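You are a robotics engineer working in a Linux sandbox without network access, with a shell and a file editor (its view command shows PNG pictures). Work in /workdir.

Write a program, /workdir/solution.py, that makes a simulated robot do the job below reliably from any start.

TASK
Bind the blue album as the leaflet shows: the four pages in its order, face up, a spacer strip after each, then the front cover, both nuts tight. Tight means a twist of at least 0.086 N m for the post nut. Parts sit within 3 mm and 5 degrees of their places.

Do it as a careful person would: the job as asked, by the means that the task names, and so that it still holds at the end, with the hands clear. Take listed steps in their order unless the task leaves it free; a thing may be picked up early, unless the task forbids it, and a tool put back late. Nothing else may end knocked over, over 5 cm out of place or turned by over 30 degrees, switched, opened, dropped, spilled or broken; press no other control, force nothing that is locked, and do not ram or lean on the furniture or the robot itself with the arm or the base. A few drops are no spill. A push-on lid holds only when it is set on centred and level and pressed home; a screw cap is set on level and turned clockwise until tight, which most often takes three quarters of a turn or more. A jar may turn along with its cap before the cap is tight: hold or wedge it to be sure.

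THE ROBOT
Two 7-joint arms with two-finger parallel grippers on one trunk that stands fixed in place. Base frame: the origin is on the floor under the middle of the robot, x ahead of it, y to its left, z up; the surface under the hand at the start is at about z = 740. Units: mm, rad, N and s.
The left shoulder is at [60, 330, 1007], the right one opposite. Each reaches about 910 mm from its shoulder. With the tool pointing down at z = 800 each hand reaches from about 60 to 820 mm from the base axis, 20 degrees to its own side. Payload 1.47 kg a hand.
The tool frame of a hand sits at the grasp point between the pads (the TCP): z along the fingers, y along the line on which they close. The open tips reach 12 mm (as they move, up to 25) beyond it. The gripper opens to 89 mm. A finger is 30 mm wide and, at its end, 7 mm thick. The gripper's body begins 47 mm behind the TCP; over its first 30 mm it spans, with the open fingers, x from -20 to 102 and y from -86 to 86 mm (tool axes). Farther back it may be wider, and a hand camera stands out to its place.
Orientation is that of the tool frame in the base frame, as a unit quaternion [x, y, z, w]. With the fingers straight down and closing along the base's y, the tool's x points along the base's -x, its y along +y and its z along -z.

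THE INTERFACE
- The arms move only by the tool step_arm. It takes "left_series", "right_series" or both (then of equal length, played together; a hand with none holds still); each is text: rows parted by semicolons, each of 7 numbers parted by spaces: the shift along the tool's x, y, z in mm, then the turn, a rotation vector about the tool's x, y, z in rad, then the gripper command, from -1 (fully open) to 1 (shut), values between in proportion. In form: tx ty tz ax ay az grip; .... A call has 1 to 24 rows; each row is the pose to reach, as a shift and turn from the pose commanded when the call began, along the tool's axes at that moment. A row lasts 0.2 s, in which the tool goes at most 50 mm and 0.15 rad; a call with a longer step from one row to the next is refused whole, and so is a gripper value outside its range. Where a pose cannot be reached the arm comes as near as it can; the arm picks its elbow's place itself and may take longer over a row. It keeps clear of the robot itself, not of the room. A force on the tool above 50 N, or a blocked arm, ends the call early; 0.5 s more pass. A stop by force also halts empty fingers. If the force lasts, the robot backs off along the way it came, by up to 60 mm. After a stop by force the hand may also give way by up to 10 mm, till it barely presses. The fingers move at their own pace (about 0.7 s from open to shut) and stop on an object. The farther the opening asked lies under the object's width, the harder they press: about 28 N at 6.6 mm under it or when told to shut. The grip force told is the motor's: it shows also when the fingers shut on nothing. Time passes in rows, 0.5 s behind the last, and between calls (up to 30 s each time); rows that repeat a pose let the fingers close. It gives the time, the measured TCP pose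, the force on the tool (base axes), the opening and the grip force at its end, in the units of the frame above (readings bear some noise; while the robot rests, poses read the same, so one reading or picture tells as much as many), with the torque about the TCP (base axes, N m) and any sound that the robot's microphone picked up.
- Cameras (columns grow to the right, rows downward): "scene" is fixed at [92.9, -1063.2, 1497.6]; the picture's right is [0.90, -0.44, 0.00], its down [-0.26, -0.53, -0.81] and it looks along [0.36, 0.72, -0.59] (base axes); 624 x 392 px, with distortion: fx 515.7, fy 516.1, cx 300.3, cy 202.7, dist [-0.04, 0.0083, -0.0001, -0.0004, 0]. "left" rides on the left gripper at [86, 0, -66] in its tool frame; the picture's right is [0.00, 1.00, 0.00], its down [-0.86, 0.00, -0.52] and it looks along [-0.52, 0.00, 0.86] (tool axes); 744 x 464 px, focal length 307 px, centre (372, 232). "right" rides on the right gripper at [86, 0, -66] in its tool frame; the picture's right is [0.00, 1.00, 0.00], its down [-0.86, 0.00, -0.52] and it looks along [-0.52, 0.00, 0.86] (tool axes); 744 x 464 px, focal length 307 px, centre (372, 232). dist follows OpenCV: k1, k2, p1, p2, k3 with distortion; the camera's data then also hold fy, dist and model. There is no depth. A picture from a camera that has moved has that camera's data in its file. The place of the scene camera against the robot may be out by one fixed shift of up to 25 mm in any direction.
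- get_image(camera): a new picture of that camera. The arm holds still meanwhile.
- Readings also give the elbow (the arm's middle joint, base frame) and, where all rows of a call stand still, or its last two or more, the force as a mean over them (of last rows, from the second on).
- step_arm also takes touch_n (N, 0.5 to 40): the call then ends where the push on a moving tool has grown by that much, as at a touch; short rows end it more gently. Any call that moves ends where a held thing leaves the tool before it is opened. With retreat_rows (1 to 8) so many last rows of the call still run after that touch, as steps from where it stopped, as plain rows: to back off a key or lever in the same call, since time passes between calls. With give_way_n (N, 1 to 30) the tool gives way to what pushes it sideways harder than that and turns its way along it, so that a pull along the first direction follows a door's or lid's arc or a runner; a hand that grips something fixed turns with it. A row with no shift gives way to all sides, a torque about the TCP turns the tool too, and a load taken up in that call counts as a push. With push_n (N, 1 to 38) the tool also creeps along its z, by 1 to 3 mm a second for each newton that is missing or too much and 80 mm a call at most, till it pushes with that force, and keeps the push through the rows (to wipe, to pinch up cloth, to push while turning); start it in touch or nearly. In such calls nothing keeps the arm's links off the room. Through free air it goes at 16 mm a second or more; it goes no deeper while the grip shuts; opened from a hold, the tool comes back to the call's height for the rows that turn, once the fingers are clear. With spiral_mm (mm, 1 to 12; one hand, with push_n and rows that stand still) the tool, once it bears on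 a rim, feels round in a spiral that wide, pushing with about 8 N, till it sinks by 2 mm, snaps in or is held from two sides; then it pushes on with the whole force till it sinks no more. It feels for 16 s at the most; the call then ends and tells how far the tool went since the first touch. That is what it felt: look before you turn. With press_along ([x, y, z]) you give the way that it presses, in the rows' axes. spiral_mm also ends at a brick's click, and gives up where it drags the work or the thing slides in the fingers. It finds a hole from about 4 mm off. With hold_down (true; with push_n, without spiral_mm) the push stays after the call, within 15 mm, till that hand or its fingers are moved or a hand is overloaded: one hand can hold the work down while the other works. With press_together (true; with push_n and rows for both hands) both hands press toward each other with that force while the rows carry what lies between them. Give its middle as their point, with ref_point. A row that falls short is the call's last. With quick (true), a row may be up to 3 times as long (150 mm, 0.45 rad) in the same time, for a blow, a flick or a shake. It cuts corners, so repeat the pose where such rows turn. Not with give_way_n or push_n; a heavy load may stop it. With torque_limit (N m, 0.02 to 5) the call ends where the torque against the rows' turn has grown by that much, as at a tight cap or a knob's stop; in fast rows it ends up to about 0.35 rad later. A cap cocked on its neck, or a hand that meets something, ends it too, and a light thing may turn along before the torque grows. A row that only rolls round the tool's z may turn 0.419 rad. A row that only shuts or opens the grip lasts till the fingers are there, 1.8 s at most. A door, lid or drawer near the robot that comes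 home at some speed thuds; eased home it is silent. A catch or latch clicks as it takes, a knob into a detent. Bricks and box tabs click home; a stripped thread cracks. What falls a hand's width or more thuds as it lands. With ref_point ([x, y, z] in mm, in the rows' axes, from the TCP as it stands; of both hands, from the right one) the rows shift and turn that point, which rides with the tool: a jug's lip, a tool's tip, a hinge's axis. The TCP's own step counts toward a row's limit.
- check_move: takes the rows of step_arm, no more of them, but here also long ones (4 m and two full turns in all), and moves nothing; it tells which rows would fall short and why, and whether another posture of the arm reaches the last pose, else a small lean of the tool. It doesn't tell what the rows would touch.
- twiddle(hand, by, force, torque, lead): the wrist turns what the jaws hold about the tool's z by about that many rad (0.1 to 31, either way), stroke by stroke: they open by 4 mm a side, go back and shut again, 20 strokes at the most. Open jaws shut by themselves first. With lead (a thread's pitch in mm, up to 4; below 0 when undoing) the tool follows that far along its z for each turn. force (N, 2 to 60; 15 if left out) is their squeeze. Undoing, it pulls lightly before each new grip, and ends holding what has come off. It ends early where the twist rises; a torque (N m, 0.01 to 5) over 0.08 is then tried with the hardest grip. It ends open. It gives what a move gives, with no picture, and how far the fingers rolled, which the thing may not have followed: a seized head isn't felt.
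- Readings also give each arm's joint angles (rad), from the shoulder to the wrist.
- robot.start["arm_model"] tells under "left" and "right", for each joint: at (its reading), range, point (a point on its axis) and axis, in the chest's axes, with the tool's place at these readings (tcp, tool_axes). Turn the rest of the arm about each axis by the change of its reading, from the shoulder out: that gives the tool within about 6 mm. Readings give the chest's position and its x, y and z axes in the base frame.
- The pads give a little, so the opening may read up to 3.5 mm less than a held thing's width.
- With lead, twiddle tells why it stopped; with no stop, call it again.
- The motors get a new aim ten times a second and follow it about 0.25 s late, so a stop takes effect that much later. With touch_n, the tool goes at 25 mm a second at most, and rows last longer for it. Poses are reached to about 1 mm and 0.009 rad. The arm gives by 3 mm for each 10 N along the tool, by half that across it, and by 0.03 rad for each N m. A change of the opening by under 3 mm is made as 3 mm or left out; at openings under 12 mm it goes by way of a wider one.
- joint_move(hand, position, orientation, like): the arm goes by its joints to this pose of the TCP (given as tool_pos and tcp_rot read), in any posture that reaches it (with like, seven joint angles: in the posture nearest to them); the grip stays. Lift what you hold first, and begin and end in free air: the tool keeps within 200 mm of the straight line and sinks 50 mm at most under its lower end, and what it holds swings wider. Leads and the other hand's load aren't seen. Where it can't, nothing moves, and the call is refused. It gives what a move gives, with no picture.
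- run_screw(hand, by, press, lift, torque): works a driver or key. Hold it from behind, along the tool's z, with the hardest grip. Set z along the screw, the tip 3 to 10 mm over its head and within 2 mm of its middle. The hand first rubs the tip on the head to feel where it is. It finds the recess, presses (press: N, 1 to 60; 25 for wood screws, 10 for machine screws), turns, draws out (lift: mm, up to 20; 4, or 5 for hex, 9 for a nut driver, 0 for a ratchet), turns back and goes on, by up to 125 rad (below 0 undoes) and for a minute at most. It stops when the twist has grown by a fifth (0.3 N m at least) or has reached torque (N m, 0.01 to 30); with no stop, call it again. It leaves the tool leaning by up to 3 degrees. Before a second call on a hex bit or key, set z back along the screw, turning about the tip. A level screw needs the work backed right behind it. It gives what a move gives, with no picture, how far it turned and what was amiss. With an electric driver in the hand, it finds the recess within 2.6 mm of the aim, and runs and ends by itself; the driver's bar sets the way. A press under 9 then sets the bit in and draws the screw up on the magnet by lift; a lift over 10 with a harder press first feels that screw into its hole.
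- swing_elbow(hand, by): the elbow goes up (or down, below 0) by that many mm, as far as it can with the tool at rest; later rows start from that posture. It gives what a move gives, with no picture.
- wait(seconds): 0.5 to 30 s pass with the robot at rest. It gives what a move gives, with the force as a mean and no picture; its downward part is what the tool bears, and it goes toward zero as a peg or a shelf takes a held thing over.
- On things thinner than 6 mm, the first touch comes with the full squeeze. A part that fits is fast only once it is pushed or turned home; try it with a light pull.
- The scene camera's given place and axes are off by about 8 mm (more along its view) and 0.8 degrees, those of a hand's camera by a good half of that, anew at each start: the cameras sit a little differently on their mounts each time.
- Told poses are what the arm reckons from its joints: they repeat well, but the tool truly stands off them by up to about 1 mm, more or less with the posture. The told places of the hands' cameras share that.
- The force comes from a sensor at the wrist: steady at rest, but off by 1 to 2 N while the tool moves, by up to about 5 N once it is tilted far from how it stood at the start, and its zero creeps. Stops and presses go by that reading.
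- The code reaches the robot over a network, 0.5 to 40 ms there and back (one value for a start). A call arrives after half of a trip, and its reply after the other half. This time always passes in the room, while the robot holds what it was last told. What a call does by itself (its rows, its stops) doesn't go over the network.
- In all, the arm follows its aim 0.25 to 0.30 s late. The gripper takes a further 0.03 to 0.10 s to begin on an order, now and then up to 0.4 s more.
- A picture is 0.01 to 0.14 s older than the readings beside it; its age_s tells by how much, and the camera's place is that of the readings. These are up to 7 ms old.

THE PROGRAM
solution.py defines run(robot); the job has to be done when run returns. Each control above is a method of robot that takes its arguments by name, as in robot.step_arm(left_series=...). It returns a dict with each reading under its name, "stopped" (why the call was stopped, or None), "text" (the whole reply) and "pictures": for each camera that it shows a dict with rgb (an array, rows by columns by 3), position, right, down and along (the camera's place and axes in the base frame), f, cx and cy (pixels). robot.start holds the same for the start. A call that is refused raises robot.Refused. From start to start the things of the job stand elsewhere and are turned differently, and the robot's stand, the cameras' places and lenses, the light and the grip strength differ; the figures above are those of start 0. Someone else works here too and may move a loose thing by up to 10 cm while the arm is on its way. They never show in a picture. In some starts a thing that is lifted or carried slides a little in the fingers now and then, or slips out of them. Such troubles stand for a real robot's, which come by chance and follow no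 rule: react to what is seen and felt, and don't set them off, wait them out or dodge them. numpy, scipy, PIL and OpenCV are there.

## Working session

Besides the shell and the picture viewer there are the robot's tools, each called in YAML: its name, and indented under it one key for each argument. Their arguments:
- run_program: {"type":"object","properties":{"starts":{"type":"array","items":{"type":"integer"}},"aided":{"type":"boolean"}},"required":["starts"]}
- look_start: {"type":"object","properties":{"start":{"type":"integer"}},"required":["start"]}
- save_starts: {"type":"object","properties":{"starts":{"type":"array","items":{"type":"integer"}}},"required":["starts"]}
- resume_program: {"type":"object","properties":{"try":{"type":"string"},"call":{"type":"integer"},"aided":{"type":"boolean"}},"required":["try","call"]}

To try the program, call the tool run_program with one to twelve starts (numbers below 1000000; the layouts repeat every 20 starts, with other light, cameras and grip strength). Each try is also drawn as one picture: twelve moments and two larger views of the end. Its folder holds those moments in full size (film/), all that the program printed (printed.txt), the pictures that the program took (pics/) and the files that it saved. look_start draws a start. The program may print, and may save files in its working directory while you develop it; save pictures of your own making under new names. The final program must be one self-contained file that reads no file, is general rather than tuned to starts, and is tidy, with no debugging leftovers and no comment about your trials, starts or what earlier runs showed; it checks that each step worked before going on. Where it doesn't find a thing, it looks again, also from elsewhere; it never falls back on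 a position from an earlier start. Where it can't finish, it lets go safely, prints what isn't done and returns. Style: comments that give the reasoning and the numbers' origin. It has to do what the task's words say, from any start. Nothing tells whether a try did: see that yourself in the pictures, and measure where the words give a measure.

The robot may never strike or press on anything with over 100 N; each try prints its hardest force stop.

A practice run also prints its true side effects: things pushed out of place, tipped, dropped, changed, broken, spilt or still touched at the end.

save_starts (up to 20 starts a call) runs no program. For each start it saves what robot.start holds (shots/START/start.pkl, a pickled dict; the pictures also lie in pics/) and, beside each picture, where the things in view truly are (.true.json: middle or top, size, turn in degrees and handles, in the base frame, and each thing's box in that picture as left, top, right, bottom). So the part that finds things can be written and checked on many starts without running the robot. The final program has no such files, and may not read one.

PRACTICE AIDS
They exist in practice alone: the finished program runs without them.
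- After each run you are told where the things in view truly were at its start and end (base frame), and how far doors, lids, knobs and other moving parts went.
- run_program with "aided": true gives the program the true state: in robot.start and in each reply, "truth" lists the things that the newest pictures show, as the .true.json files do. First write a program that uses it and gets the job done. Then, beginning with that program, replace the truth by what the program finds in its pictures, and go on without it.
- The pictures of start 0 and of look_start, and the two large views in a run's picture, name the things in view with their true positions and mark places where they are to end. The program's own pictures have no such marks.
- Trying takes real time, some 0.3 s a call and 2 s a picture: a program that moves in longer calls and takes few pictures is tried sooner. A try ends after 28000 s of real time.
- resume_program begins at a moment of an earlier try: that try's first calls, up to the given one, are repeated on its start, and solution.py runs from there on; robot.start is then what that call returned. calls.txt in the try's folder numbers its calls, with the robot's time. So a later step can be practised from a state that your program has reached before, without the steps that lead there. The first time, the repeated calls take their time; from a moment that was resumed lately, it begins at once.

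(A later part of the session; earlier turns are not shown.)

run_program:
  starts: [0,4,6,11,14,18]

```text
start 0: the program ran to its end; ended at 59 s after 44 calls; force stops 0; side effects: none; picture: runs/007_start0/film.png
truly, at the start (base frame, mm): pink page middle [435.0, -264.0, 755.0], turned -88.0 degrees; spacer strip middle [435.0, -395.0, 753.0], turned -87.0 degrees; yellow page middle [590.0, 166.0, 755.0], turned -93.0 degrees; spacer strip middle [435.0, 295.0, 753.0], turned -92.0 degrees; black page middle [590.0, -264.0, 755.0], turned -92.0 degrees; spacer strip middle [590.0, -395.0, 753.0], turned -93.0 degrees; teal page middle [435.0, 166.0, 755.0], turned -87.0 degrees; spacer strip middle [590.0, 295.0, 753.0], turned -88.0 degrees; front cover middle [422.0, -50.0, 755.0], turned -92.0 degrees; post nut middle [498.0, -163.0, 757.0], turned -90.0 degrees; post nut middle [498.0, 63.0, 757.0], turned -90.0 degrees; album leaflet middle [793.0, -128.0, 873.0], turned -92.0 degrees; back cover middle [585.0, -50.0, 781.0], turned -90.0 degrees; grey project board middle [510.0, -50.0, 747.0], turned -90.0 degrees
truly, at the end (base frame, mm): pink page middle [435.0, -264.0, 755.0], turned -88.0 degrees; spacer strip middle [435.0, -395.0, 753.0], turned -87.0 degrees; yellow page middle [590.0, 166.0, 755.0], turned -93.0 degrees; spacer strip middle [435.0, 295.0, 753.0], turned -92.0 degrees; black page middle [590.0, -264.0, 755.0], turned -92.0 degrees; spacer strip middle [590.0, -395.0, 753.0], turned -93.0 degrees; teal page middle [435.0, 166.0, 755.0], turned -87.0 degrees; spacer strip middle [590.0, 295.0, 753.0], turned -88.0 degrees; front cover middle [422.0, -50.0, 755.0], turned -92.0 degrees; post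 nut middle [498.0, -163.0, 757.0], turned -90.0 degrees; post nut middle [498.0, 63.0, 757.0], turned -90.0 degrees; grey project board middle [510.0, -50.0, 747.0], turned -90.0 degrees; back cover middle [585.0, -50.0, 781.0], turned -90.0 degrees
[-1.791  1.031  2.164  2.367 -0.789  1.539 -2.409]
[-1.89   0.923  2.196  2.382 -0.709  1.452 -2.491]
left 0.66 0.92 584.08 19.03 755.13 yaw -0.62 tilt 0.19
left 0.59 0.88 582.18 -134.68 755.75 yaw 179.34 tilt 0.17
right 0.56 0.93 587.78 15.61 752.40 yaw 0.06 tilt 0.18
right 0.52 0.87 587.90 -138.47 752.78 yaw -179.91 tilt 0.18
left [1.6 0.5] [-0.377  0.873  1.222  1.672 -0.869  1.244 -2.101] 0.67 0.95
left [1.8 0.4] [ 0.398  1.155  0.991  0.817 -0.876  1.48  -2.079] 0.65 0.95
left [20.5  7.4] [ 0.658  1.243  0.63   0.452 -0.749  1.728 -2.232] 0.68 0.96
left [0.8 0.1] [-0.286  0.483  0.96   2.121 -0.857  0.435 -1.871] 0.77 0.93
left [0.9 0.5] [ 0.332  1.152  0.681  0.705 -0.449  1.388 -1.361] 0.79 0.98
left [0.6 0.4] [ 0.099  0.534  0.614  1.869 -0.314  0.546 -0.201] 0.79 0.87
CAL left [-3.14 -4.73  0.71] [-0.16  0.26 -0.67] 584.67 17.90 753.17 yaw 0.11 tilt 0.00 0.88
[-0.031  0.394  0.934  1.684 -0.759  1.025 -1.977]
[0.7 0.4] [-0.737  0.185  1.016  1.96  -0.173  1.086 -2.791]
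[1.4 0.2] [-0.337 -0.469  0.595  2.45   0.284  1.107 -3.065]
right [0.9 0.2] [-0.71   0.707  1.241  1.897 -0.756  1.115 -2.313] 0.78 0.92
right [0.5 0.4] [-0.066  0.906  1.063  1.435 -0.806  1.269 -2.066] 0.76 0.89
right [0.9 0.1] [ 0.141  0.932  0.873  1.262 -0.902  1.587 -2.094] 0.83 0.9
right [1.  0.3] [-0.911  0.531  1.337  2.334 -0.969  0.433 -2.012] 0.82 0.91
right [1.1 0.2] [-0.532  0.634  1.084  1.902 -0.459  0.976 -1.36 ] 0.78 0.87
right [0.7 0.5] [-0.389  0.572  0.824  1.906 -0.347  0.609 -0.478] 0.84 0.85
CAL right [-0.31 -3.63 -1.97] [0.03 0.35 0.06] 585.00 18.27 752.92 yaw 0.21 tilt 0.00 0.47
[-0.745  0.248  1.433  1.976 -0.681  0.869 -2.128]
[0.7 0.3] [-1.319  0.569  1.56   1.97  -0.607  1.23  -2.681]
[1.2 0.5] [-1.981  0.81   2.208  2.461 -0.651  1.306 -2.529]

start 4: the program ran to its end; ended at 60 s after 44 calls; force stops 0; side effects: none; picture: runs/007_start4/film.png
truly, at the start (base frame, mm): pink page middle [485.0, -164.0, 755.0], turned -88.0 degrees; spacer strip middle [485.0, -295.0, 753.0], turned -87.0 degrees; yellow page middle [640.0, 266.0, 755.0], turned -93.0 degrees; spacer strip middle [485.0, 395.0, 753.0], turned -92.0 degrees; black page middle [640.0, -164.0, 755.0], turned -92.0 degrees; spacer strip middle [624.0, -292.0, 753.0], turned 107.0 degrees; teal page middle [485.0, 266.0, 755.0], turned -87.0 degrees; spacer strip middle [640.0, 395.0, 753.0], turned -88.0 degrees; front cover middle [472.0, 50.0, 755.0], turned -92.0 degrees; post nut middle [548.0, -63.0, 757.0], turned -90.0 degrees; post nut middle [548.0, 163.0, 757.0], turned -90.0 degrees; grey project board middle [560.0, 50.0, 747.0], turned -90.0 degrees; back cover middle [635.0, 50.0, 781.0], turned -90.0 degrees
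truly, at the end (base frame, mm): pink page middle [485.0, -164.0, 755.0], turned -88.0 degrees; spacer strip middle [485.0, -295.0, 753.0], turned -87.0 degrees; yellow page middle [640.0, 266.0, 755.0], turned -93.0 degrees; spacer strip middle [485.0, 395.0, 753.0], turned -92.0 degrees; black page middle [640.0, -164.0, 755.0], turned -92.0 degrees; spacer strip middle [624.0, -292.0, 753.0], turned 107.0 degrees; teal page middle [485.0, 266.0, 755.0], turned -87.0 degrees; spacer strip middle [640.0, 395.0, 753.0], turned -88.0 degrees; front cover middle [472.0, 50.0, 755.0], turned -92.0 degrees; post nut middle [548.0, -63.0, 757.0], turned -90.0 degrees; post nut middle [548.0, 163.0, 757.0], turned -90.0 degrees; grey project board middle [560.0, 50.0, 747.0], turned -90.0 degrees; back cover middle [635.0, 50.0, 781.0], turned -90.0 degrees
[-1.787  1.044  2.168  2.37  -0.799  1.545 -2.405]
[-1.794  1.031  2.168  2.368 -0.789  1.538 -2.414]
left 0.49 0.93 629.20 117.89 754.44 yaw 0.13 tilt 0.17
left 0.48 0.89 629.53 -36.06 754.43 yaw -179.86 tilt 0.17
right 0.72 0.92 633.48 121.91 758.15 yaw -0.09 tilt 0.25
right 0.68 0.86 633.11 -32.26 757.61 yaw 179.94 tilt 0.26
left [1.8 0.6] [-0.581  0.934  1.269  1.642 -0.923  1.293 -2.271] 0.75 0.94
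left [0.5 0.4] [ 0.058  1.094  1.114  1.101 -0.937  1.424 -2.147] 0.79 0.95
left [1.3 0.2] [ 0.288  1.14   0.901  0.85  -1.033  1.733 -2.217] 0.79 0.93
left [1.2 0.1] [-0.801  0.838  1.339  2.114 -1.208  0.684 -1.929] 0.77 0.94
left [0.4 0.1] [ 0.056  1.196  0.981  0.777 -0.717  1.443 -1.433] 0.79 0.94
left [1.  0.2] [-0.442  0.712  1.025  1.881 -0.668  0.672 -0.175] 0.81 0.89
CAL left [1.19 4.6  1.27] [-0.06  0.11  0.21] 634.74 118.22 753.13 yaw -0.06 tilt 0.00 0.23
[-0.578  0.632  1.436  1.759 -1.049  1.126 -2.011]
[0.9 0.4] [-1.096  0.829  1.515  1.745 -0.84   1.405 -2.576]
[0.9 0.3] [-1.684  0.885  1.998  2.299 -0.805  1.388 -2.445]
right [2.  0.3] [-0.312  0.956  1.169  1.475 -0.894  1.311 -2.203] 0.5 0.61
right [13.   0.2] [ 0.555  1.311  0.946  0.349 -0.899  1.618 -2.306] 0.53 0.72
right [51.1 21.7] [ 0.55   1.304  0.939  0.363 -0.901  1.618 -2.3  ] 0.54 0.95
right [1.  0.3] [-0.449  0.768  1.152  1.955 -1.115  0.653 -1.848] 0.56 0.76
right [1.1 0.3] [-0.175  0.911  1.021  1.457 -0.62   1.152 -1.213] 0.5 0.6
right [0.5 0.5] [-0.087  0.841  0.768  1.463 -0.525  0.792 -0.297] 0.5 0.56
CAL right [-5.25  1.13  1.98] [-0.15  0.47 -0.18] 633.76 118.83 756.86 yaw 0.09 tilt 0.00 2.97
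[-0.079  0.606  1.058  1.51  -0.946  1.129 -1.984]
[1.2 0.4] [-0.792  0.602  1.264  1.71  -0.593  1.286 -2.543]
[1.  0.1] [-1.597  0.555  2.032  2.274 -0.534  1.19  -2.423]

start 6: the program ran to its end; ended at 58 s after 44 calls; force stops 0; side effects: none; picture: runs/007_start6/film.png
truly, at the start (base frame, mm): pink page middle [385.0, -214.0, 755.0], turned -88.0 degrees; spacer strip middle [406.0, -346.0, 753.0], turned 87.0 degrees; yellow page middle [540.0, 216.0, 755.0], turned -93.0 degrees; spacer strip middle [385.0, 345.0, 753.0], turned -92.0 degrees; black page middle [540.0, -214.0, 755.0], turned -92.0 degrees; spacer strip middle [540.0, -345.0, 753.0], turned -93.0 degrees; teal page middle [385.0, 216.0, 755.0], turned -87.0 degrees; spacer strip middle [528.0, 362.0, 753.0], turned -4.0 degrees; front cover middle [372.0, 0.0, 755.0], turned -92.0 degrees; post nut middle [448.0, -113.0, 757.0], turned -90.0 degrees; post nut middle [448.0, 113.0, 757.0], turned -90.0 degrees; grey project board middle [460.0, 0.0, 747.0], turned -90.0 degrees; back cover middle [535.0, 0.0, 781.0], turned -90.0 degrees; album leaflet middle [743.0, -34.0, 873.0], turned -88.0 degrees
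truly, at the end (base frame, mm): pink page middle [385.0, -214.0, 755.0], turned -88.0 degrees; spacer strip middle [406.0, -346.0, 753.0], turned 87.0 degrees; yellow page middle [540.0, 216.0, 755.0], turned -93.0 degrees; spacer strip middle [385.0, 345.0, 753.0], turned -92.0 degrees; black page middle [540.0, -214.0, 755.0], turned -92.0 degrees; spacer strip middle [540.0, -345.0, 753.0], turned -93.0 degrees; teal page middle [385.0, 216.0, 755.0], turned -87.0 degrees; spacer strip middle [528.0, 362.0, 753.0], turned -4.0 degrees; front cover middle [372.0, 0.0, 755.0], turned -92.0 degrees; post nut middle [448.0, -113.0, 757.0], turned -90.0 degrees; post nut middle [448.0, 113.0, 757.0], turned -90.0 degrees; grey project board middle [460.0, 0.0, 747.0], turned -90.0 degrees; back cover middle [535.0, 0.0, 781.0], turned -90.0 degrees
[-1.794  1.035  2.166  2.368 -0.791  1.538 -2.412]
[-1.798  1.03   2.171  2.372 -0.791  1.534 -2.407]
left 0.78 0.96 524.26 72.23 755.85 yaw 0.09 tilt 0.38
left 0.71 0.92 524.36 -81.54 755.54 yaw -179.92 tilt 0.41
right 0.8 0.9 532.71 67.01 756.35 yaw -0.17 tilt 0.44
right 0.75 0.84 532.27 -87.03 756.70 yaw 179.85 tilt 0.42
left [2.1 0.3] [-0.658  0.756  1.36   1.977 -0.833  1.141 -2.086] 0.64 0.93
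left [1.2 0.3] [ 0.079  0.96   1.108  1.386 -0.86   1.318 -1.922] 0.63 0.94
left [0.4 0.5] [ 0.274  0.983  0.929  1.206 -0.911  1.655 -1.958] 0.65 0.92
left [0.4 0.3] [-0.775  0.593  1.408  2.335 -1.162  0.543 -1.682] 0.8 0.92
left [0.2 0.3] [-0.086  0.951  0.998  1.367 -0.634  1.176 -1.183] 0.54 0.97
left [0.9 0.2] [-0.311  0.449  0.979  2.145 -0.492  0.492 -0.075] 0.53 0.93
CAL left [-2.06  5.51  9.37] [-0.34 -0.29  0.02] 535.38 67.80 753.01 yaw -0.02 tilt 0.00 0.19
[-0.674  0.436  1.606  1.962 -0.908  1.068 -1.861]
[1.5 0.2] [-1.365  0.841  1.819  2.117 -0.824  1.377 -2.372]
[0.7 0.5] [-1.782  1.077  2.262  2.567 -0.75   1.477 -2.208]
right [1.2 0.5] [-0.726  0.775  1.395  1.997 -0.846  1.155 -2.108] 0.78 0.9
right [1.3 0.2] [-0.003  0.946  1.148  1.461 -0.873  1.302 -1.922] 0.71 0.91
right [1.4 0.3] [ 0.194  0.955  0.963  1.29  -0.925  1.632 -1.96 ] 0.83 0.89
right [0.7 0.2] [-0.862  0.592  1.447  2.37  -1.164  0.531 -1.712] 0.78 0.87
right [0.7 0.2] [-0.559  0.682  1.243  2.    -0.585  0.958 -1.14 ] 0.77 0.85
right [0.4 0.2] [-0.422  0.557  0.962  2.016 -0.496  0.567 -0.253] 0.8 0.89
CAL right [-3.04  2.11  3.01] [0.49 0.15 0.1 ] 535.35 67.01 752.30 yaw -0.11 tilt 0.00 0.36
[-0.684  0.414  1.6    1.967 -0.881  1.049 -1.876]
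[0.9 0. ] [-1.372  0.824  1.815  2.119 -0.813  1.367 -2.377]
[0.9 0.1] [-1.792  1.07   2.267  2.571 -0.745  1.47  -2.22 ]

start 11: the program ran to its end; ended at 59 s after 44 calls; force stops 0; side effects: none; picture: runs/007_start11/film.png
truly, at the start (base frame, mm): pink page middle [435.0, -314.0, 755.0], turned -88.0 degrees; spacer strip middle [451.0, -454.0, 753.0], turned 54.0 degrees; yellow page middle [590.0, 116.0, 755.0], turned -93.0 degrees; spacer strip middle [465.0, 251.0, 753.0], turned -115.0 degrees; black page middle [590.0, -314.0, 755.0], turned -92.0 degrees; spacer strip middle [590.0, -445.0, 753.0], turned -93.0 degrees; teal page middle [435.0, 116.0, 755.0], turned -87.0 degrees; spacer strip middle [590.0, 245.0, 753.0], turned -88.0 degrees; front cover middle [422.0, -100.0, 755.0], turned -92.0 degrees; post nut middle [498.0, -213.0, 757.0], turned -90.0 degrees; post nut middle [498.0, 13.0, 757.0], turned -90.0 degrees; grey project board middle [510.0, -100.0, 747.0], turned -90.0 degrees; back cover middle [585.0, -100.0, 781.0], turned -90.0 degrees
truly, at the end (base frame, mm): pink page middle [435.0, -314.0, 755.0], turned -88.0 degrees; spacer strip middle [451.0, -454.0, 753.0], turned 54.0 degrees; yellow page middle [590.0, 116.0, 755.0], turned -93.0 degrees; spacer strip middle [465.0, 251.0, 753.0], turned -115.0 degrees; black page middle [590.0, -314.0, 755.0], turned -92.0 degrees; spacer strip middle [590.0, -445.0, 753.0], turned -93.0 degrees; teal page middle [435.0, 116.0, 755.0], turned -87.0 degrees; spacer strip middle [590.0, 245.0, 753.0], turned -88.0 degrees; front cover middle [422.0, -100.0, 755.0], turned -92.0 degrees; post nut middle [498.0, -213.0, 757.0], turned -90.0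 degrees; post nut middle [498.0, 13.0, 757.0], turned -90.0 degrees; grey project board middle [510.0, -100.0, 747.0], turned -90.0 degrees; back cover middle [585.0, -100.0, 781.0], turned -90.0 degrees
[-1.787  1.037  2.166  2.367 -0.792  1.543 -2.407]
[-1.792  1.037  2.169  2.37  -0.794  1.541 -2.407]
left 0.58 0.62 428.44 185.31 757.48 yaw 3.54 tilt 0.47
left 0.51 0.51 438.32 29.49 756.53 yaw -176.58 tilt 1.28
right 0.62 0.96 582.17 -34.61 750.50 yaw -0.12 tilt 0.54
right 0.57 0.85 581.79 -188.68 751.58 yaw 179.91 tilt 0.51
left [1.2 0.2] [-0.19   0.901  1.143  1.536 -0.845  1.264 -2.065] 0.49 0.7
left [26.9  0.2] [ 0.665  1.304  0.925  0.356 -0.883  1.614 -2.196] 0.49 0.65
left [39.2 21.5] [ 0.672  1.304  0.906  0.349 -0.873  1.618 -2.199] 0.49 0.66
left [0.4 0.3] [-0.267  0.75   1.136  1.944 -1.164  0.684 -1.656] 0.63 0.92
left [18.3  8.1] [ 0.52   1.318  0.836  0.36  -0.689  1.531 -1.438] 0.47 0.94
left [1.2 0.3] [ 0.065  0.728  0.803  1.686 -0.621  0.677  0.044] 0.48 0.87
CAL left [-5.69  0.91  1.88] [ 0.32 -0.08  0.77] 586.51 -29.22 757.87 yaw -0.43 tilt 0.00 1.9
[ 0.04   0.632  1.089  1.48  -0.993  1.229 -1.859]
[1.2 0.5] [-0.878  0.585  1.433  1.852 -0.606  1.255 -2.414]
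[0.6 0.3] [-1.497  0.682  2.117  2.351 -0.607  1.257 -2.201]
right [1.  0.3] [-0.906  0.869  1.424  1.925 -0.923  1.237 -2.29 ] 0.66 0.97
right [1.1 0.2] [-0.274  0.956  1.248  1.555 -0.929  1.319 -2.047] 0.64 0.93
right [0.4 0.2] [-0.086  0.922  1.058  1.433 -1.005  1.595 -2.066] 0.65 0.95
right [0.8 0.4] [-1.15   0.812  1.527  2.356 -1.218  0.663 -1.962] 0.67 0.79
right [0.9 0.3] [-0.78   0.768  1.299  1.95  -0.649  1.065 -1.312] 0.65 0.91
right [1.6 0.4] [-0.684  0.665  1.068  1.943 -0.562  0.679 -0.415] 0.71 0.87
CAL right [3.58 4.44 6.1 ] [ 0.62 -0.38  0.11] 586.97 -32.57 746.23 yaw -0.17 tilt 0.00 1.92
[-1.007  0.574  1.745  2.037 -1.007  1.047 -2.014]
[0.8 0.2] [-1.384  0.86   1.669  1.946 -0.873  1.4   -2.597]
[0.3 0.4] [-1.932  1.033  2.105  2.445 -0.841  1.456 -2.513]

start 14: the program ran to its end; ended at 55 s after 43 calls; force stops 0; side effects: none; picture: runs/007_start14/film.png
truly, at the start (base frame, mm): pink page middle [335.0, -114.0, 755.0], turned -88.0 degrees; spacer strip middle [335.0, -245.0, 753.0], turned -87.0 degrees; yellow page middle [490.0, 316.0, 755.0], turned -93.0 degrees; spacer strip middle [366.0, 458.0, 753.0], turned 52.0 degrees; black page middle [490.0, -114.0, 755.0], turned -92.0 degrees; spacer strip middle [491.0, -262.0, 753.0], turned -121.0 degrees; teal page middle [335.0, 316.0, 755.0], turned -87.0 degrees; spacer strip middle [483.0, 452.0, 753.0], turned -136.0 degrees; front cover middle [322.0, 100.0, 755.0], turned -92.0 degrees; post nut middle [398.0, -13.0, 757.0], turned -90.0 degrees; post nut middle [398.0, 213.0, 757.0], turned -90.0 degrees; back cover middle [485.0, 100.0, 781.0], turned -90.0 degrees; grey project board middle [410.0, 100.0, 747.0], turned -90.0 degrees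; album leaflet middle [738.0, 189.0, 873.0], turned -81.0 degrees
truly, at the end (base frame, mm): pink page middle [335.0, -114.0, 755.0], turned -88.0 degrees; spacer strip middle [335.0, -245.0, 753.0], turned -87.0 degrees; yellow page middle [490.0, 316.0, 755.0], turned -93.0 degrees; spacer strip middle [366.0, 458.0, 753.0], turned 52.0 degrees; black page middle [490.0, -114.0, 755.0], turned -92.0 degrees; spacer strip middle [491.0, -262.0, 753.0], turned -121.0 degrees; teal page middle [335.0, 316.0, 755.0], turned -87.0 degrees; spacer strip middle [483.0, 452.0, 753.0], turned -136.0 degrees; front cover middle [322.0, 100.0, 755.0], turned -92.0 degrees; post nut middle [398.0, -13.0, 757.0], turned -90.0 degrees; post nut middle [398.0, 213.0, 757.0], turned -90.0 degrees; grey project board middle [410.0, 100.0, 747.0], turned -90.0 degrees; back cover middle [485.0, 100.0, 781.0], turned -90.0 degrees; album leaflet middle [738.0, 189.0, 873.0], turned -81.0 degrees
[-1.778  1.045  2.164  2.367 -0.801  1.55  -2.396]
[-1.787  1.037  2.166  2.365 -0.792  1.546 -2.403]
left 0.82 0.94 481.62 169.11 752.67 yaw 0.08 tilt 0.58
left 0.75 0.9 481.77 15.20 754.31 yaw -179.93 tilt 0.58
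right 0.55 0.47 486.28 -51.74 748.95 yaw -1.33 tilt 1.21
right 0.52 0.42 484.04 -205.39 751.22 yaw 178.88 tilt 1.20
left [0.8 0.2] [-1.196  0.794  1.669  2.304 -0.895  1.141 -2.147] 0.76 0.9
left [1.6 0.7] [-0.387  0.777  1.326  1.916 -0.838  1.168 -1.881] 0.66 0.96
left [0.5 0.7] [-0.192  0.74   1.143  1.808 -0.878  1.464 -1.88 ] 0.72 0.95
left [0.3 0.3] [-1.419  0.716  1.796  2.669 -1.255  0.569 -1.773] 0.72 0.9
left [1.2 0.4] [-0.515  0.761  1.169  1.845 -0.609  1.037 -1.225] 0.69 0.95
left [0.8 0.1] [-1.168  0.288  1.655  2.522 -0.298  0.391 -0.333] 0.8 0.88
CAL left [-2.86  4.36 -3.2 ] [0.02 0.49 0.67] 483.88 167.51 754.63 yaw -0.27 tilt 0.00 0.44
[-1.246  0.728  2.138  2.304 -1.056  1.196 -1.812]
[0.9 0.5] [-1.663  1.119  1.99   2.255 -0.96   1.583 -2.457]
[1.  0.1] [-2.082  1.408  2.34   2.67  -0.803  1.738 -2.424]
right [2.  0.5] [-0.436  0.691  1.302  1.969 -0.766  1.105 -1.946] 0.62 0.95
right [1.8 0.3] [ 0.342  0.983  1.009  1.222 -0.81   1.337 -1.841] 0.6 0.91
right [0.5 0.4] [ 0.555  1.066  0.834  0.946 -0.852  1.731 -1.925] 0.65 0.92
right [0.7 0.3] [-0.424  0.476  1.271  2.274 -1.093  0.527 -1.508] 0.67 0.75
right [0.1 0.2] [-0.232  0.644  1.122  1.936 -0.517  0.913 -0.983] 0.65 0.88
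right [0.5 0.2] [-0.082  0.515  0.817  1.983 -0.471  0.538 -0.061] 0.72 0.9
CAL right [8.12 1.84 2.26] [ 0.35 -0.83  0.2 ] 486.15 169.40 746.69 yaw -0.10 tilt 0.00 1.77
[-0.098  0.414  1.241  1.773 -0.869  1.152 -1.726]
[1.2 0.3] [-1.276  0.668  1.88   2.222 -0.674  1.237 -2.199]
[0.8 0.2] [-1.578  0.946  2.353  2.618 -0.634  1.346 -1.948]

start 18: the program ran to its end; ended at 59 s after 44 calls; force stops 0; side effects: none; picture: runs/007_start18/film.png
truly, at the start (base frame, mm): pink page middle [330.0, -182.0, 755.0], turned 77.0 degrees; spacer strip middle [335.0, -295.0, 753.0], turned -87.0 degrees; yellow page middle [490.0, 266.0, 755.0], turned -93.0 degrees; spacer strip middle [335.0, 395.0, 753.0], turned -92.0 degrees; black page middle [490.0, -164.0, 755.0], turned -92.0 degrees; spacer strip middle [488.0, -309.0, 753.0], turned 179.0 degrees; teal page middle [335.0, 266.0, 755.0], turned -87.0 degrees; spacer strip middle [492.0, 413.0, 753.0], turned -171.0 degrees; front cover middle [322.0, 50.0, 755.0], turned -92.0 degrees; post nut middle [398.0, -63.0, 757.0], turned -90.0 degrees; post nut middle [398.0, 163.0, 757.0], turned -90.0 degrees; album leaflet middle [715.0, -57.0, 873.0], turned -83.0 degrees; back cover middle [485.0, 50.0, 781.0], turned -90.0 degrees; grey project board middle [410.0, 50.0, 747.0], turned -90.0 degrees
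truly, at the end (base frame, mm): pink page middle [330.0, -182.0, 755.0], turned 77.0 degrees; spacer strip middle [335.0, -295.0, 753.0], turned -87.0 degrees; yellow page middle [490.0, 266.0, 755.0], turned -93.0 degrees; spacer strip middle [335.0, 395.0, 753.0], turned -92.0 degrees; black page middle [490.0, -164.0, 755.0], turned -92.0 degrees; spacer strip middle [488.0, -309.0, 753.0], turned 179.0 degrees; teal page middle [335.0, 266.0, 755.0], turned -87.0 degrees; spacer strip middle [492.0, 413.0, 753.0], turned -171.0 degrees; front cover middle [322.0, 50.0, 755.0], turned -92.0 degrees; post nut middle [398.0, -63.0, 757.0], turned -90.0 degrees; post nut middle [398.0, 163.0, 757.0], turned -90.0 degrees; grey project board middle [410.0, 50.0, 747.0], turned -90.0 degrees; back cover middle [485.0, 50.0, 781.0], turned -90.0 degrees; album leaflet middle [715.0, -57.0, 873.0], turned -83.0 degrees
[-1.789  1.028  2.166  2.363 -0.789  1.543 -2.412]
[-1.787  1.037  2.166  2.367 -0.796  1.543 -2.407]
left 0.81 0.94 487.38 121.79 752.94 yaw 0.33 tilt 0.15
left 0.75 0.9 488.22 -32.14 752.62 yaw -179.68 tilt 0.15
right 0.54 0.5 489.52 -94.67 746.09 yaw -0.74 tilt 1.51
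right 0.52 0.96 477.56 115.09 754.14 yaw 0.47 tilt 0.72
left [1.2 0.2] [-0.998  0.721  1.576  2.222 -0.838  1.101 -2.1  ] 0.77 0.92
left [2.3 0.3] [-0.201  0.819  1.237  1.761 -0.834  1.196 -1.859] 0.81 0.92
left [0.9 0.3] [ 0.009  0.808  1.052  1.627 -0.874  1.529 -1.862] 0.83 0.92
left [0.8 0.3] [-1.196  0.574  1.705  2.573 -1.175  0.494 -1.707] 0.82 0.92
left [0.5 0.1] [-0.339  0.784  1.084  1.728 -0.586  1.045 -1.192] 0.8 0.97
left [0.2 0.4] [-0.714  0.243  1.307  2.421 -0.25   0.382 -0.272] 0.79 0.89
CAL left [-0.79 -1.6  -1.26] [ 0.02 -0.2   0.27] 486.45 118.72 753.02 yaw -0.08 tilt 0.00 0.3
[-1.084  0.592  2.028  2.201 -0.991  1.145 -1.785]
[1.  0.3] [-1.578  1.056  1.983  2.271 -0.922  1.518 -2.354]
[1.4 0.4] [-1.953  1.339  2.358  2.684 -0.766  1.672 -2.279]
right [1.6 0.4] [-0.641  0.677  1.398  2.075 -0.77   1.084 -2.004] 0.69 0.92
right [0.9 0.2] [ 0.143  0.916  1.091  1.447 -0.827  1.279 -1.831] 0.64 0.93
right [0.4 0.4] [ 0.339  0.953  0.922  1.255 -0.857  1.641 -1.876] 0.65 0.91
right [0.3 0.4] [-0.7    0.426  1.422  2.403 -1.08   0.45  -1.58 ] 0.8 0.92
right [0.8 0.1] [-0.436  0.6    1.22   2.059 -0.51   0.883 -1.051] 0.7 0.91
right [0.4 0.5] [-0.246  0.454  0.887  2.087 -0.414  0.513 -0.171] 0.72 0.86
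CAL right [2.65 2.92 4.02] [ 0.54 -0.09  0.54] 484.13 118.02 752.70 yaw 0.12 tilt 0.00 0.35
[-0.524  0.284  1.532  1.969 -0.773  1.026 -1.799]
[1.5 0.3] [-1.401  0.834  1.951  2.258 -0.784  1.353 -2.231]
[1.3 0.4] [-1.695  1.11   2.377  2.656 -0.674  1.477 -2.021]
```

```bash
cd /workdir && ls && cat src/p1_vision.py
```

```text
ba.py
ba2.py
base.py
dev.py
ex1.py
ex2.py
ex3.py
mont.py
mount1.pkl
o1.py
o2.py
o3.py
pics
poses1.pkl
runs
shots
solution.py
src
start0
t1.py
tab.py
v
import itertools

import cv2
import numpy as np
from scipy.ndimage import gaussian_filter1d
from scipy.optimize import least_squares
from scipy.spatial.transform import Rotation

# ---------------------------------------------------------------- poses (4 x 4, mm)


def pose(at=(0, 0, 0), turn=(0, 0, 0)):
    """The pose with this place and this rotation vector (rad)."""
    T = np.eye(4)
    T[:3, :3] = Rotation.from_rotvec(turn).as_matrix()
    T[:3, 3] = at
    return T


def level(x, y, z, yaw=0.0):
    """A level pose, turned by yaw degrees."""
    return pose((x, y, z), (0, 0, np.radians(yaw)))


def shifted(T, x=0.0, y=0.0, z=0.0):
    """T moved along the base's axes."""
    return pose((x, y, z)) @ T


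def inv(T):
    return np.linalg.inv(T)


def apply(T, points):
    return np.asarray(points, float) @ T[:3, :3].T + T[:3, 3]


def turn_of(T):
    return Rotation.from_matrix(T[:3, :3]).as_rotvec()


def yaw_of(T):
    return np.degrees(np.arctan2(T[1, 0] - T[0, 1], T[0, 0] + T[1, 1]))


def tilt_of(T):
    return np.degrees(np.arccos(np.clip(T[2, 2], -1, 1)))


def wrap(degrees, period=360):
    return (degrees + period / 2) % period - period / 2


# ---------------------------------------------------------------- edge models
# An edge model is an array of rows: point (3), outward normal (3), sign, foot. The sign is 1
# where the inside is the brighter side, -1 where it is the darker, 0 where that depends on
# what lies behind. A foot edge (the lower end of a side wall) shows only to a camera it faces.


def polygon(corners, z=0.0, sign=0, foot=0, pitch=4.0):
    """Edge points along an anticlockwise polygon; the corners, where edges blur, are left out."""
    corners = np.asarray(corners, float)
    rows = []
    for a, b in zip(corners, np.roll(corners, -1, 0)):
        length = np.linalg.norm(b - a)
        along = (b - a) / length
        count = max(2, round(length / pitch))
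        for s in np.linspace(2, length - 2, count):
            rows.append([*(a + s * along), z, along[1], -along[0], 0, sign, foot])
    return np.array(rows)


def rectangle(x0, x1, y0, y1, **how):
    return polygon([(x0, y0), (x1, y0), (x1, y1), (x0, y1)], **how)


def hexagon(x, y, flats, **how):
    """A hexagon, flats mm across, with two of its flats facing along y."""
    a = np.radians(np.arange(6) * 60)
    return polygon(np.c_[np.cos(a), np.sin(a)] * flats / np.sqrt(3) + (x, y), **how)


def circle(x, y, radius, z=0.0, sign=0, foot=0, count=14):
    a = np.arange(count) * 2 * np.pi / count
    return np.array([[x + radius * c, y + radius * s, z, c, s, 0, sign, foot]
                     for c, s in zip(np.cos(a), np.sin(a))])


def printed_hexagon(x, y, flats, width, z=0.0):
    """A bright line along a hexagon: an outer and an inner edge."""
    return np.vstack([hexagon(x, y, flats + width, z=z, sign=1, pitch=6),
                      hexagon(x, y, flats - width, z=z, sign=-1, pitch=6)])


def photo(outer, inner):
    """A photo's white border."""
    return np.vstack([rectangle(*outer, sign=1), rectangle(*inner, sign=-1)])


# The parts' measures were taken from rectified close-ups. A part's frame lies on its top face,
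# midway between its holes; x runs through the holes, a sheet reaches out along -y.
POST_X = 32.0        # posts and holes are 64 mm apart
POST_HEIGHT = 60.0   # above the back cover's face
BACK_THICK = 4.0
BOSS_Y, BOSS_FLATS, BOSS_HEIGHT = -82.0, 30.0, 9.0   # the hexagon on every sheet: its handle
HOLES = np.vstack([circle(x, 0, 3.7) for x in (-POST_X, POST_X)])
BOSS = printed_hexagon(0, BOSS_Y, 15.6, 1.1, z=BOSS_HEIGHT)
PAGE = np.vstack([rectangle(-55, 55, -144, 10, pitch=6), HOLES, BOSS])
PAGE_A = np.vstack([PAGE, photo((-43.3, 12.8, -61.4, -13.7), (-37.8, 9.6, -58.1, -17.0)),
                    photo((0.2, 45.4, -138.3, -100.9), (5.0, 42.6, -135.3, -103.7))])
PAGE_B = np.vstack([PAGE, photo((-12.4, 44.1, -61.4, -13.7), (-6.7, 40.9, -58.1, -17.0)),
                    photo((-44.6, 0.2, -138.3, -100.9), (-40.0, -2.6, -135.3, -103.7))])
COVER = np.vstack([rectangle(-58, 58, -148, 12), HOLES, BOSS] + [
    printed_hexagon(x, y, 29.6, 1.6)
    for x, y in ((30, -65.4), (30, -98.6), (0.5, -48.9), (0.5, -115.2))])
STRIP = np.vstack([rectangle(-52, 52, -9, 9, pitch=2.5), HOLES,
                   rectangle(-52, 52, -9, 9, z=-9, foot=1)])
NUT = np.vstack([circle(0, 0, 11.7, count=48), circle(0, 0, 11.7, z=-16, foot=1, count=36)])
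# The back cover: its cream endpaper, and its rim, whose wide side tells where the posts are.
ENDPAPER = (-52, 52, -142, -12)
BACK = np.vstack([rectangle(*ENDPAPER, sign=1, pitch=3), rectangle(-58, 58, -148, 12, pitch=12)])

# ---------------------------------------------------------------- seeing


def finger_reach(width):
    """How far the tips stand beyond the TCP at this opening (felt on a table top)."""
    return np.interp(width, (0, 26, 40, 60, 89), (25.0, 25.2, 24.4, 21.3, 12.4))


class View:
    """A hand camera's picture with the camera's pose; the fingers' region is masked."""

    def __init__(self, picture, camera, tool, width):
        self.rgb = picture["rgb"].astype(np.float32)
        self.focal = picture["f"]
        self.centre = np.array([picture["cx"], picture["cy"]]) - 0.5   # to pixel indices
        self.camera, self.tool = camera, tool
        self.free = np.ones(self.rgb.shape[:2], np.uint8)
        tip = finger_reach(width)
        for side in (-1, 1):
            # The pad and the link behind it, as boxes: x from, x to, y from, y to, z from, z to.
            for box in ((-16, 17, -1, 8, tip - 42, tip + 1), (-16, 19, -1, 13, tip - 45, tip - 13),
                        (-14, 22, 0, 24, tip - 58, tip - 30), (-14, 22, 5, 60, tip - 75, tip - 50)):
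                corners = [(x, side * (width / 2 + y), z)
                           for x in box[:2] for y in box[2:4] for z in box[4:]]
                hull = cv2.convexHull(self.project(apply(tool, corners)).astype(np.int32))
                cv2.fillConvexPoly(self.free, hull, 0)

    def project(self, points):
        """Pixels of base points; those behind the camera land far outside the picture."""
        q = apply(inv(self.camera), points)
        return np.where(q[..., 2:] > 5, self.focal * q[..., :2] / np.maximum(q[..., 2:], 5)
                        + self.centre, -1e4)

    def sample(self, pixels, image=None):
        pixels = np.asarray(pixels, np.float32)
        return cv2.remap(self.rgb if image is None else image, pixels[..., 0], pixels[..., 1],
                         cv2.INTER_LINEAR)

    def sees(self, pixels):
        return self.sample(np.reshape(pixels, (1, -1, 2)), self.free)[0] > 0

    def colour(self, T, points):
        """The median colour at these points of a part, or None if few of them show."""
        pixels = self.project(apply(T, points))
        seen = self.sees(pixels)
        if seen.mean() < 0.25:
            return None
        return np.median(self.sample(pixels[seen][None])[0], 0) + 1

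    def search(self, model, plane, half, yaws, count=1, cell=1.5):
        """Where the model fits best on a plane, within half mm of the plane's origin.

        The picture is rectified onto the plane and the model's edge directions are correlated
        with the picture's. Directions of log-colour gradients don't depend on the light.
        Gives (score, pose) pairs, best first; 1 would be a perfect match.
        """
        model = model[model[:, 2] == 0]
        middle = (model[:, :2].min(0) + model[:, :2].max(0)) / 2
        points = (model[:, :2] - middle) @ (1, 1j) / cell
        normals = model[:, 3:5] @ (1, 1j)
        radius, span = int(np.abs(points).max()) + 2, int(half / cell)
        size = 2 * (radius + span) + 1
        axis = (np.arange(2 * size) - size + 0.5) * cell / 2   # twice as fine, against aliasing
        x, y = np.meshgrid(axis, axis)
        pixels = self.project(apply(plane, np.dstack([x, y, 0 * x])))
        flat = cv2.resize(self.sample(pixels), (size, size), interpolation=cv2.INTER_AREA)
        seen = cv2.erode(self.sample(pixels, self.free)[::2, ::2], np.ones((5, 5)))
        flat = np.log(flat + 10)
        slope = (cv2.Sobel(flat, -1, 1, 0) + 1j * cv2.Sobel(flat, -1, 0, 1)) / 8
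        # Squaring makes an edge and its opposite alike; a slope of 4 % a cell counts half.
        field = (slope ** 2).mean(2) / ((np.abs(slope) ** 2).mean(2) + 0.04 ** 2) * seen
        field = cv2.GaussianBlur(np.dstack([field.real, field.imag]).astype(np.float32), (0, 0), 0.6)
        best = np.full((2 * span + 1,) * 2, -1, np.float32)
        best_yaw = np.zeros_like(best)
        for yaw in yaws:
            spin = np.exp(1j * np.radians(yaw))
            at, way = points * spin, (normals * spin) ** 2 / len(points)
            stamp = np.zeros((2 * radius + 1, 2 * radius + 1, 2), np.float32)
            np.add.at(stamp, (np.rint(at.imag).astype(int) + radius,
                              np.rint(at.real).astype(int) + radius), np.c_[way.real, way.imag])
            score = cv2.matchTemplate(field, stamp, cv2.TM_CCORR)
            best_yaw[score > best] = yaw
            best = np.maximum(best, score)
        found = []
        for _ in range(count):
            row, column = np.unravel_index(best.argmax(), best.shape)
            T = level((column - span) * cell, (row - span) * cell, 0, best_yaw[row, column])
            found.append((float(best[row, column]), plane @ T @ pose((*-middle, 0))))
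            cv2.circle(best, (int(column), int(row)), int(12 / cell), -1, -1)
        return found

    def edges(self, model, T, reach):
        """For each model point in sight: the nearest clear edge across it, within reach px."""
        points, normals = apply(T, model[:, :3]), model[:, 3:6] @ T[:3, :3].T
        facing = ((self.camera[:3, 3] - points) * normals).sum(1) > 15
        pixels = self.project(points)
        along = self.project(points + 0.1 * np.cross(T[:3, 2], normals)) - pixels
        along /= np.linalg.norm(along, axis=1, keepdims=True) + 1e-9
        across = along[:, ::-1] * (1, -1)
        across *= np.sign(((self.project(points + 0.1 * normals) - pixels) * across).sum(1))[:, None]
        shown = ((facing | (model[:, 7] == 0)) & self.sees(pixels + (reach + 1) * across)
                 & self.sees(pixels - (reach + 1) * across))
        model, pixels, along, across = model[shown], pixels[shown], along[shown], across[shown]
        if not len(model):
            return model, pixels, across, np.zeros(0), np.zeros(0)
        steps = np.arange(-reach - 2.5, reach + 2.51, 0.5)
        line = pixels[:, None] + steps[:, None] * across[:, None]
        profile = sum(self.sample(line + k * along[:, None]) for k in (-1.5, -0.5, 0.5, 1.5)) / 4
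        slope = gaussian_filter1d(profile, 1.4, axis=1, order=1, mode="nearest") * 2
        sign = model[:, 6:7]
        strength = np.where(sign == 0, np.sqrt((slope ** 2).mean(2)), -sign * slope.mean(2))
        before, here, after = strength[:, :-2], strength[:, 1:-1], strength[:, 2:]
        steps = steps[1:-1]
        # Contrast against the local brightness; past 15 % a pixel an edge is as good as any.
        contrast = here / (profile.mean(2)[:, 1:-1] + 20)
        merit = np.tanh(contrast / 0.15) * np.exp(-0.5 * (steps / (0.8 * reach)) ** 2)
        merit *= (here >= before) & (here > after) & (np.abs(steps) <= reach)
        pick = np.arange(len(model)), merit.argmax(1)
        bend = np.minimum(before[pick] - 2 * here[pick] + after[pick], -1e-6)
        offset = steps[pick[1]] + np.clip(0.25 * (before[pick] - after[pick]) / bend, -0.25, 0.25)
        trust = np.clip((contrast[pick] - 0.015) / 0.035, 0, 1) * (merit[pick] > 0)
        return model, pixels, across, offset, trust

    def fit(self, model, T, slack, reaches=(6, 4, 3, 2, 2)):
        """Refines a part's pose on the picture's edges; gives the pose and its support.

        slack says how far T may be off: mm along and degrees about the part's own axes. The
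        support is the share of the model's points in sight that have an edge within a pixel.
        """
        slack = np.array(slack, float) * np.repeat((1, np.pi / 180), 3)
        hub = pose((*model[:, :2].mean(0), 0))
        change = np.zeros(6)

        def moved(step):
            return T @ hub @ pose(step[:3], step[3:]) @ inv(hub)

        for reach in reaches:
            shown, pixels, across, offset, trust = self.edges(model, moved(change), reach)
            if len(shown) < 0.25 * len(model):
                return T, 0.0

            def miss(step):
                now = self.project(apply(moved(step), shown[:, :3]))
                return ((now - pixels) * across).sum(1) - offset

            for _ in range(4):
                error = miss(change)
                slopes = np.array([miss(change + 1e-3 * e) - error for e in np.eye(6)]).T / 1e-3
                weight = trust / (1 + (error / (0.25 * reach)) ** 2) ** 2
                change = change - np.linalg.solve(
                    slopes.T @ (weight[:, None] * slopes) + np.diag(slack ** -2),
                    slopes.T @ (weight * error) + change / slack ** 2)
        return moved(change), float(np.mean(trust * (np.abs(miss(change)) < 1)))
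```

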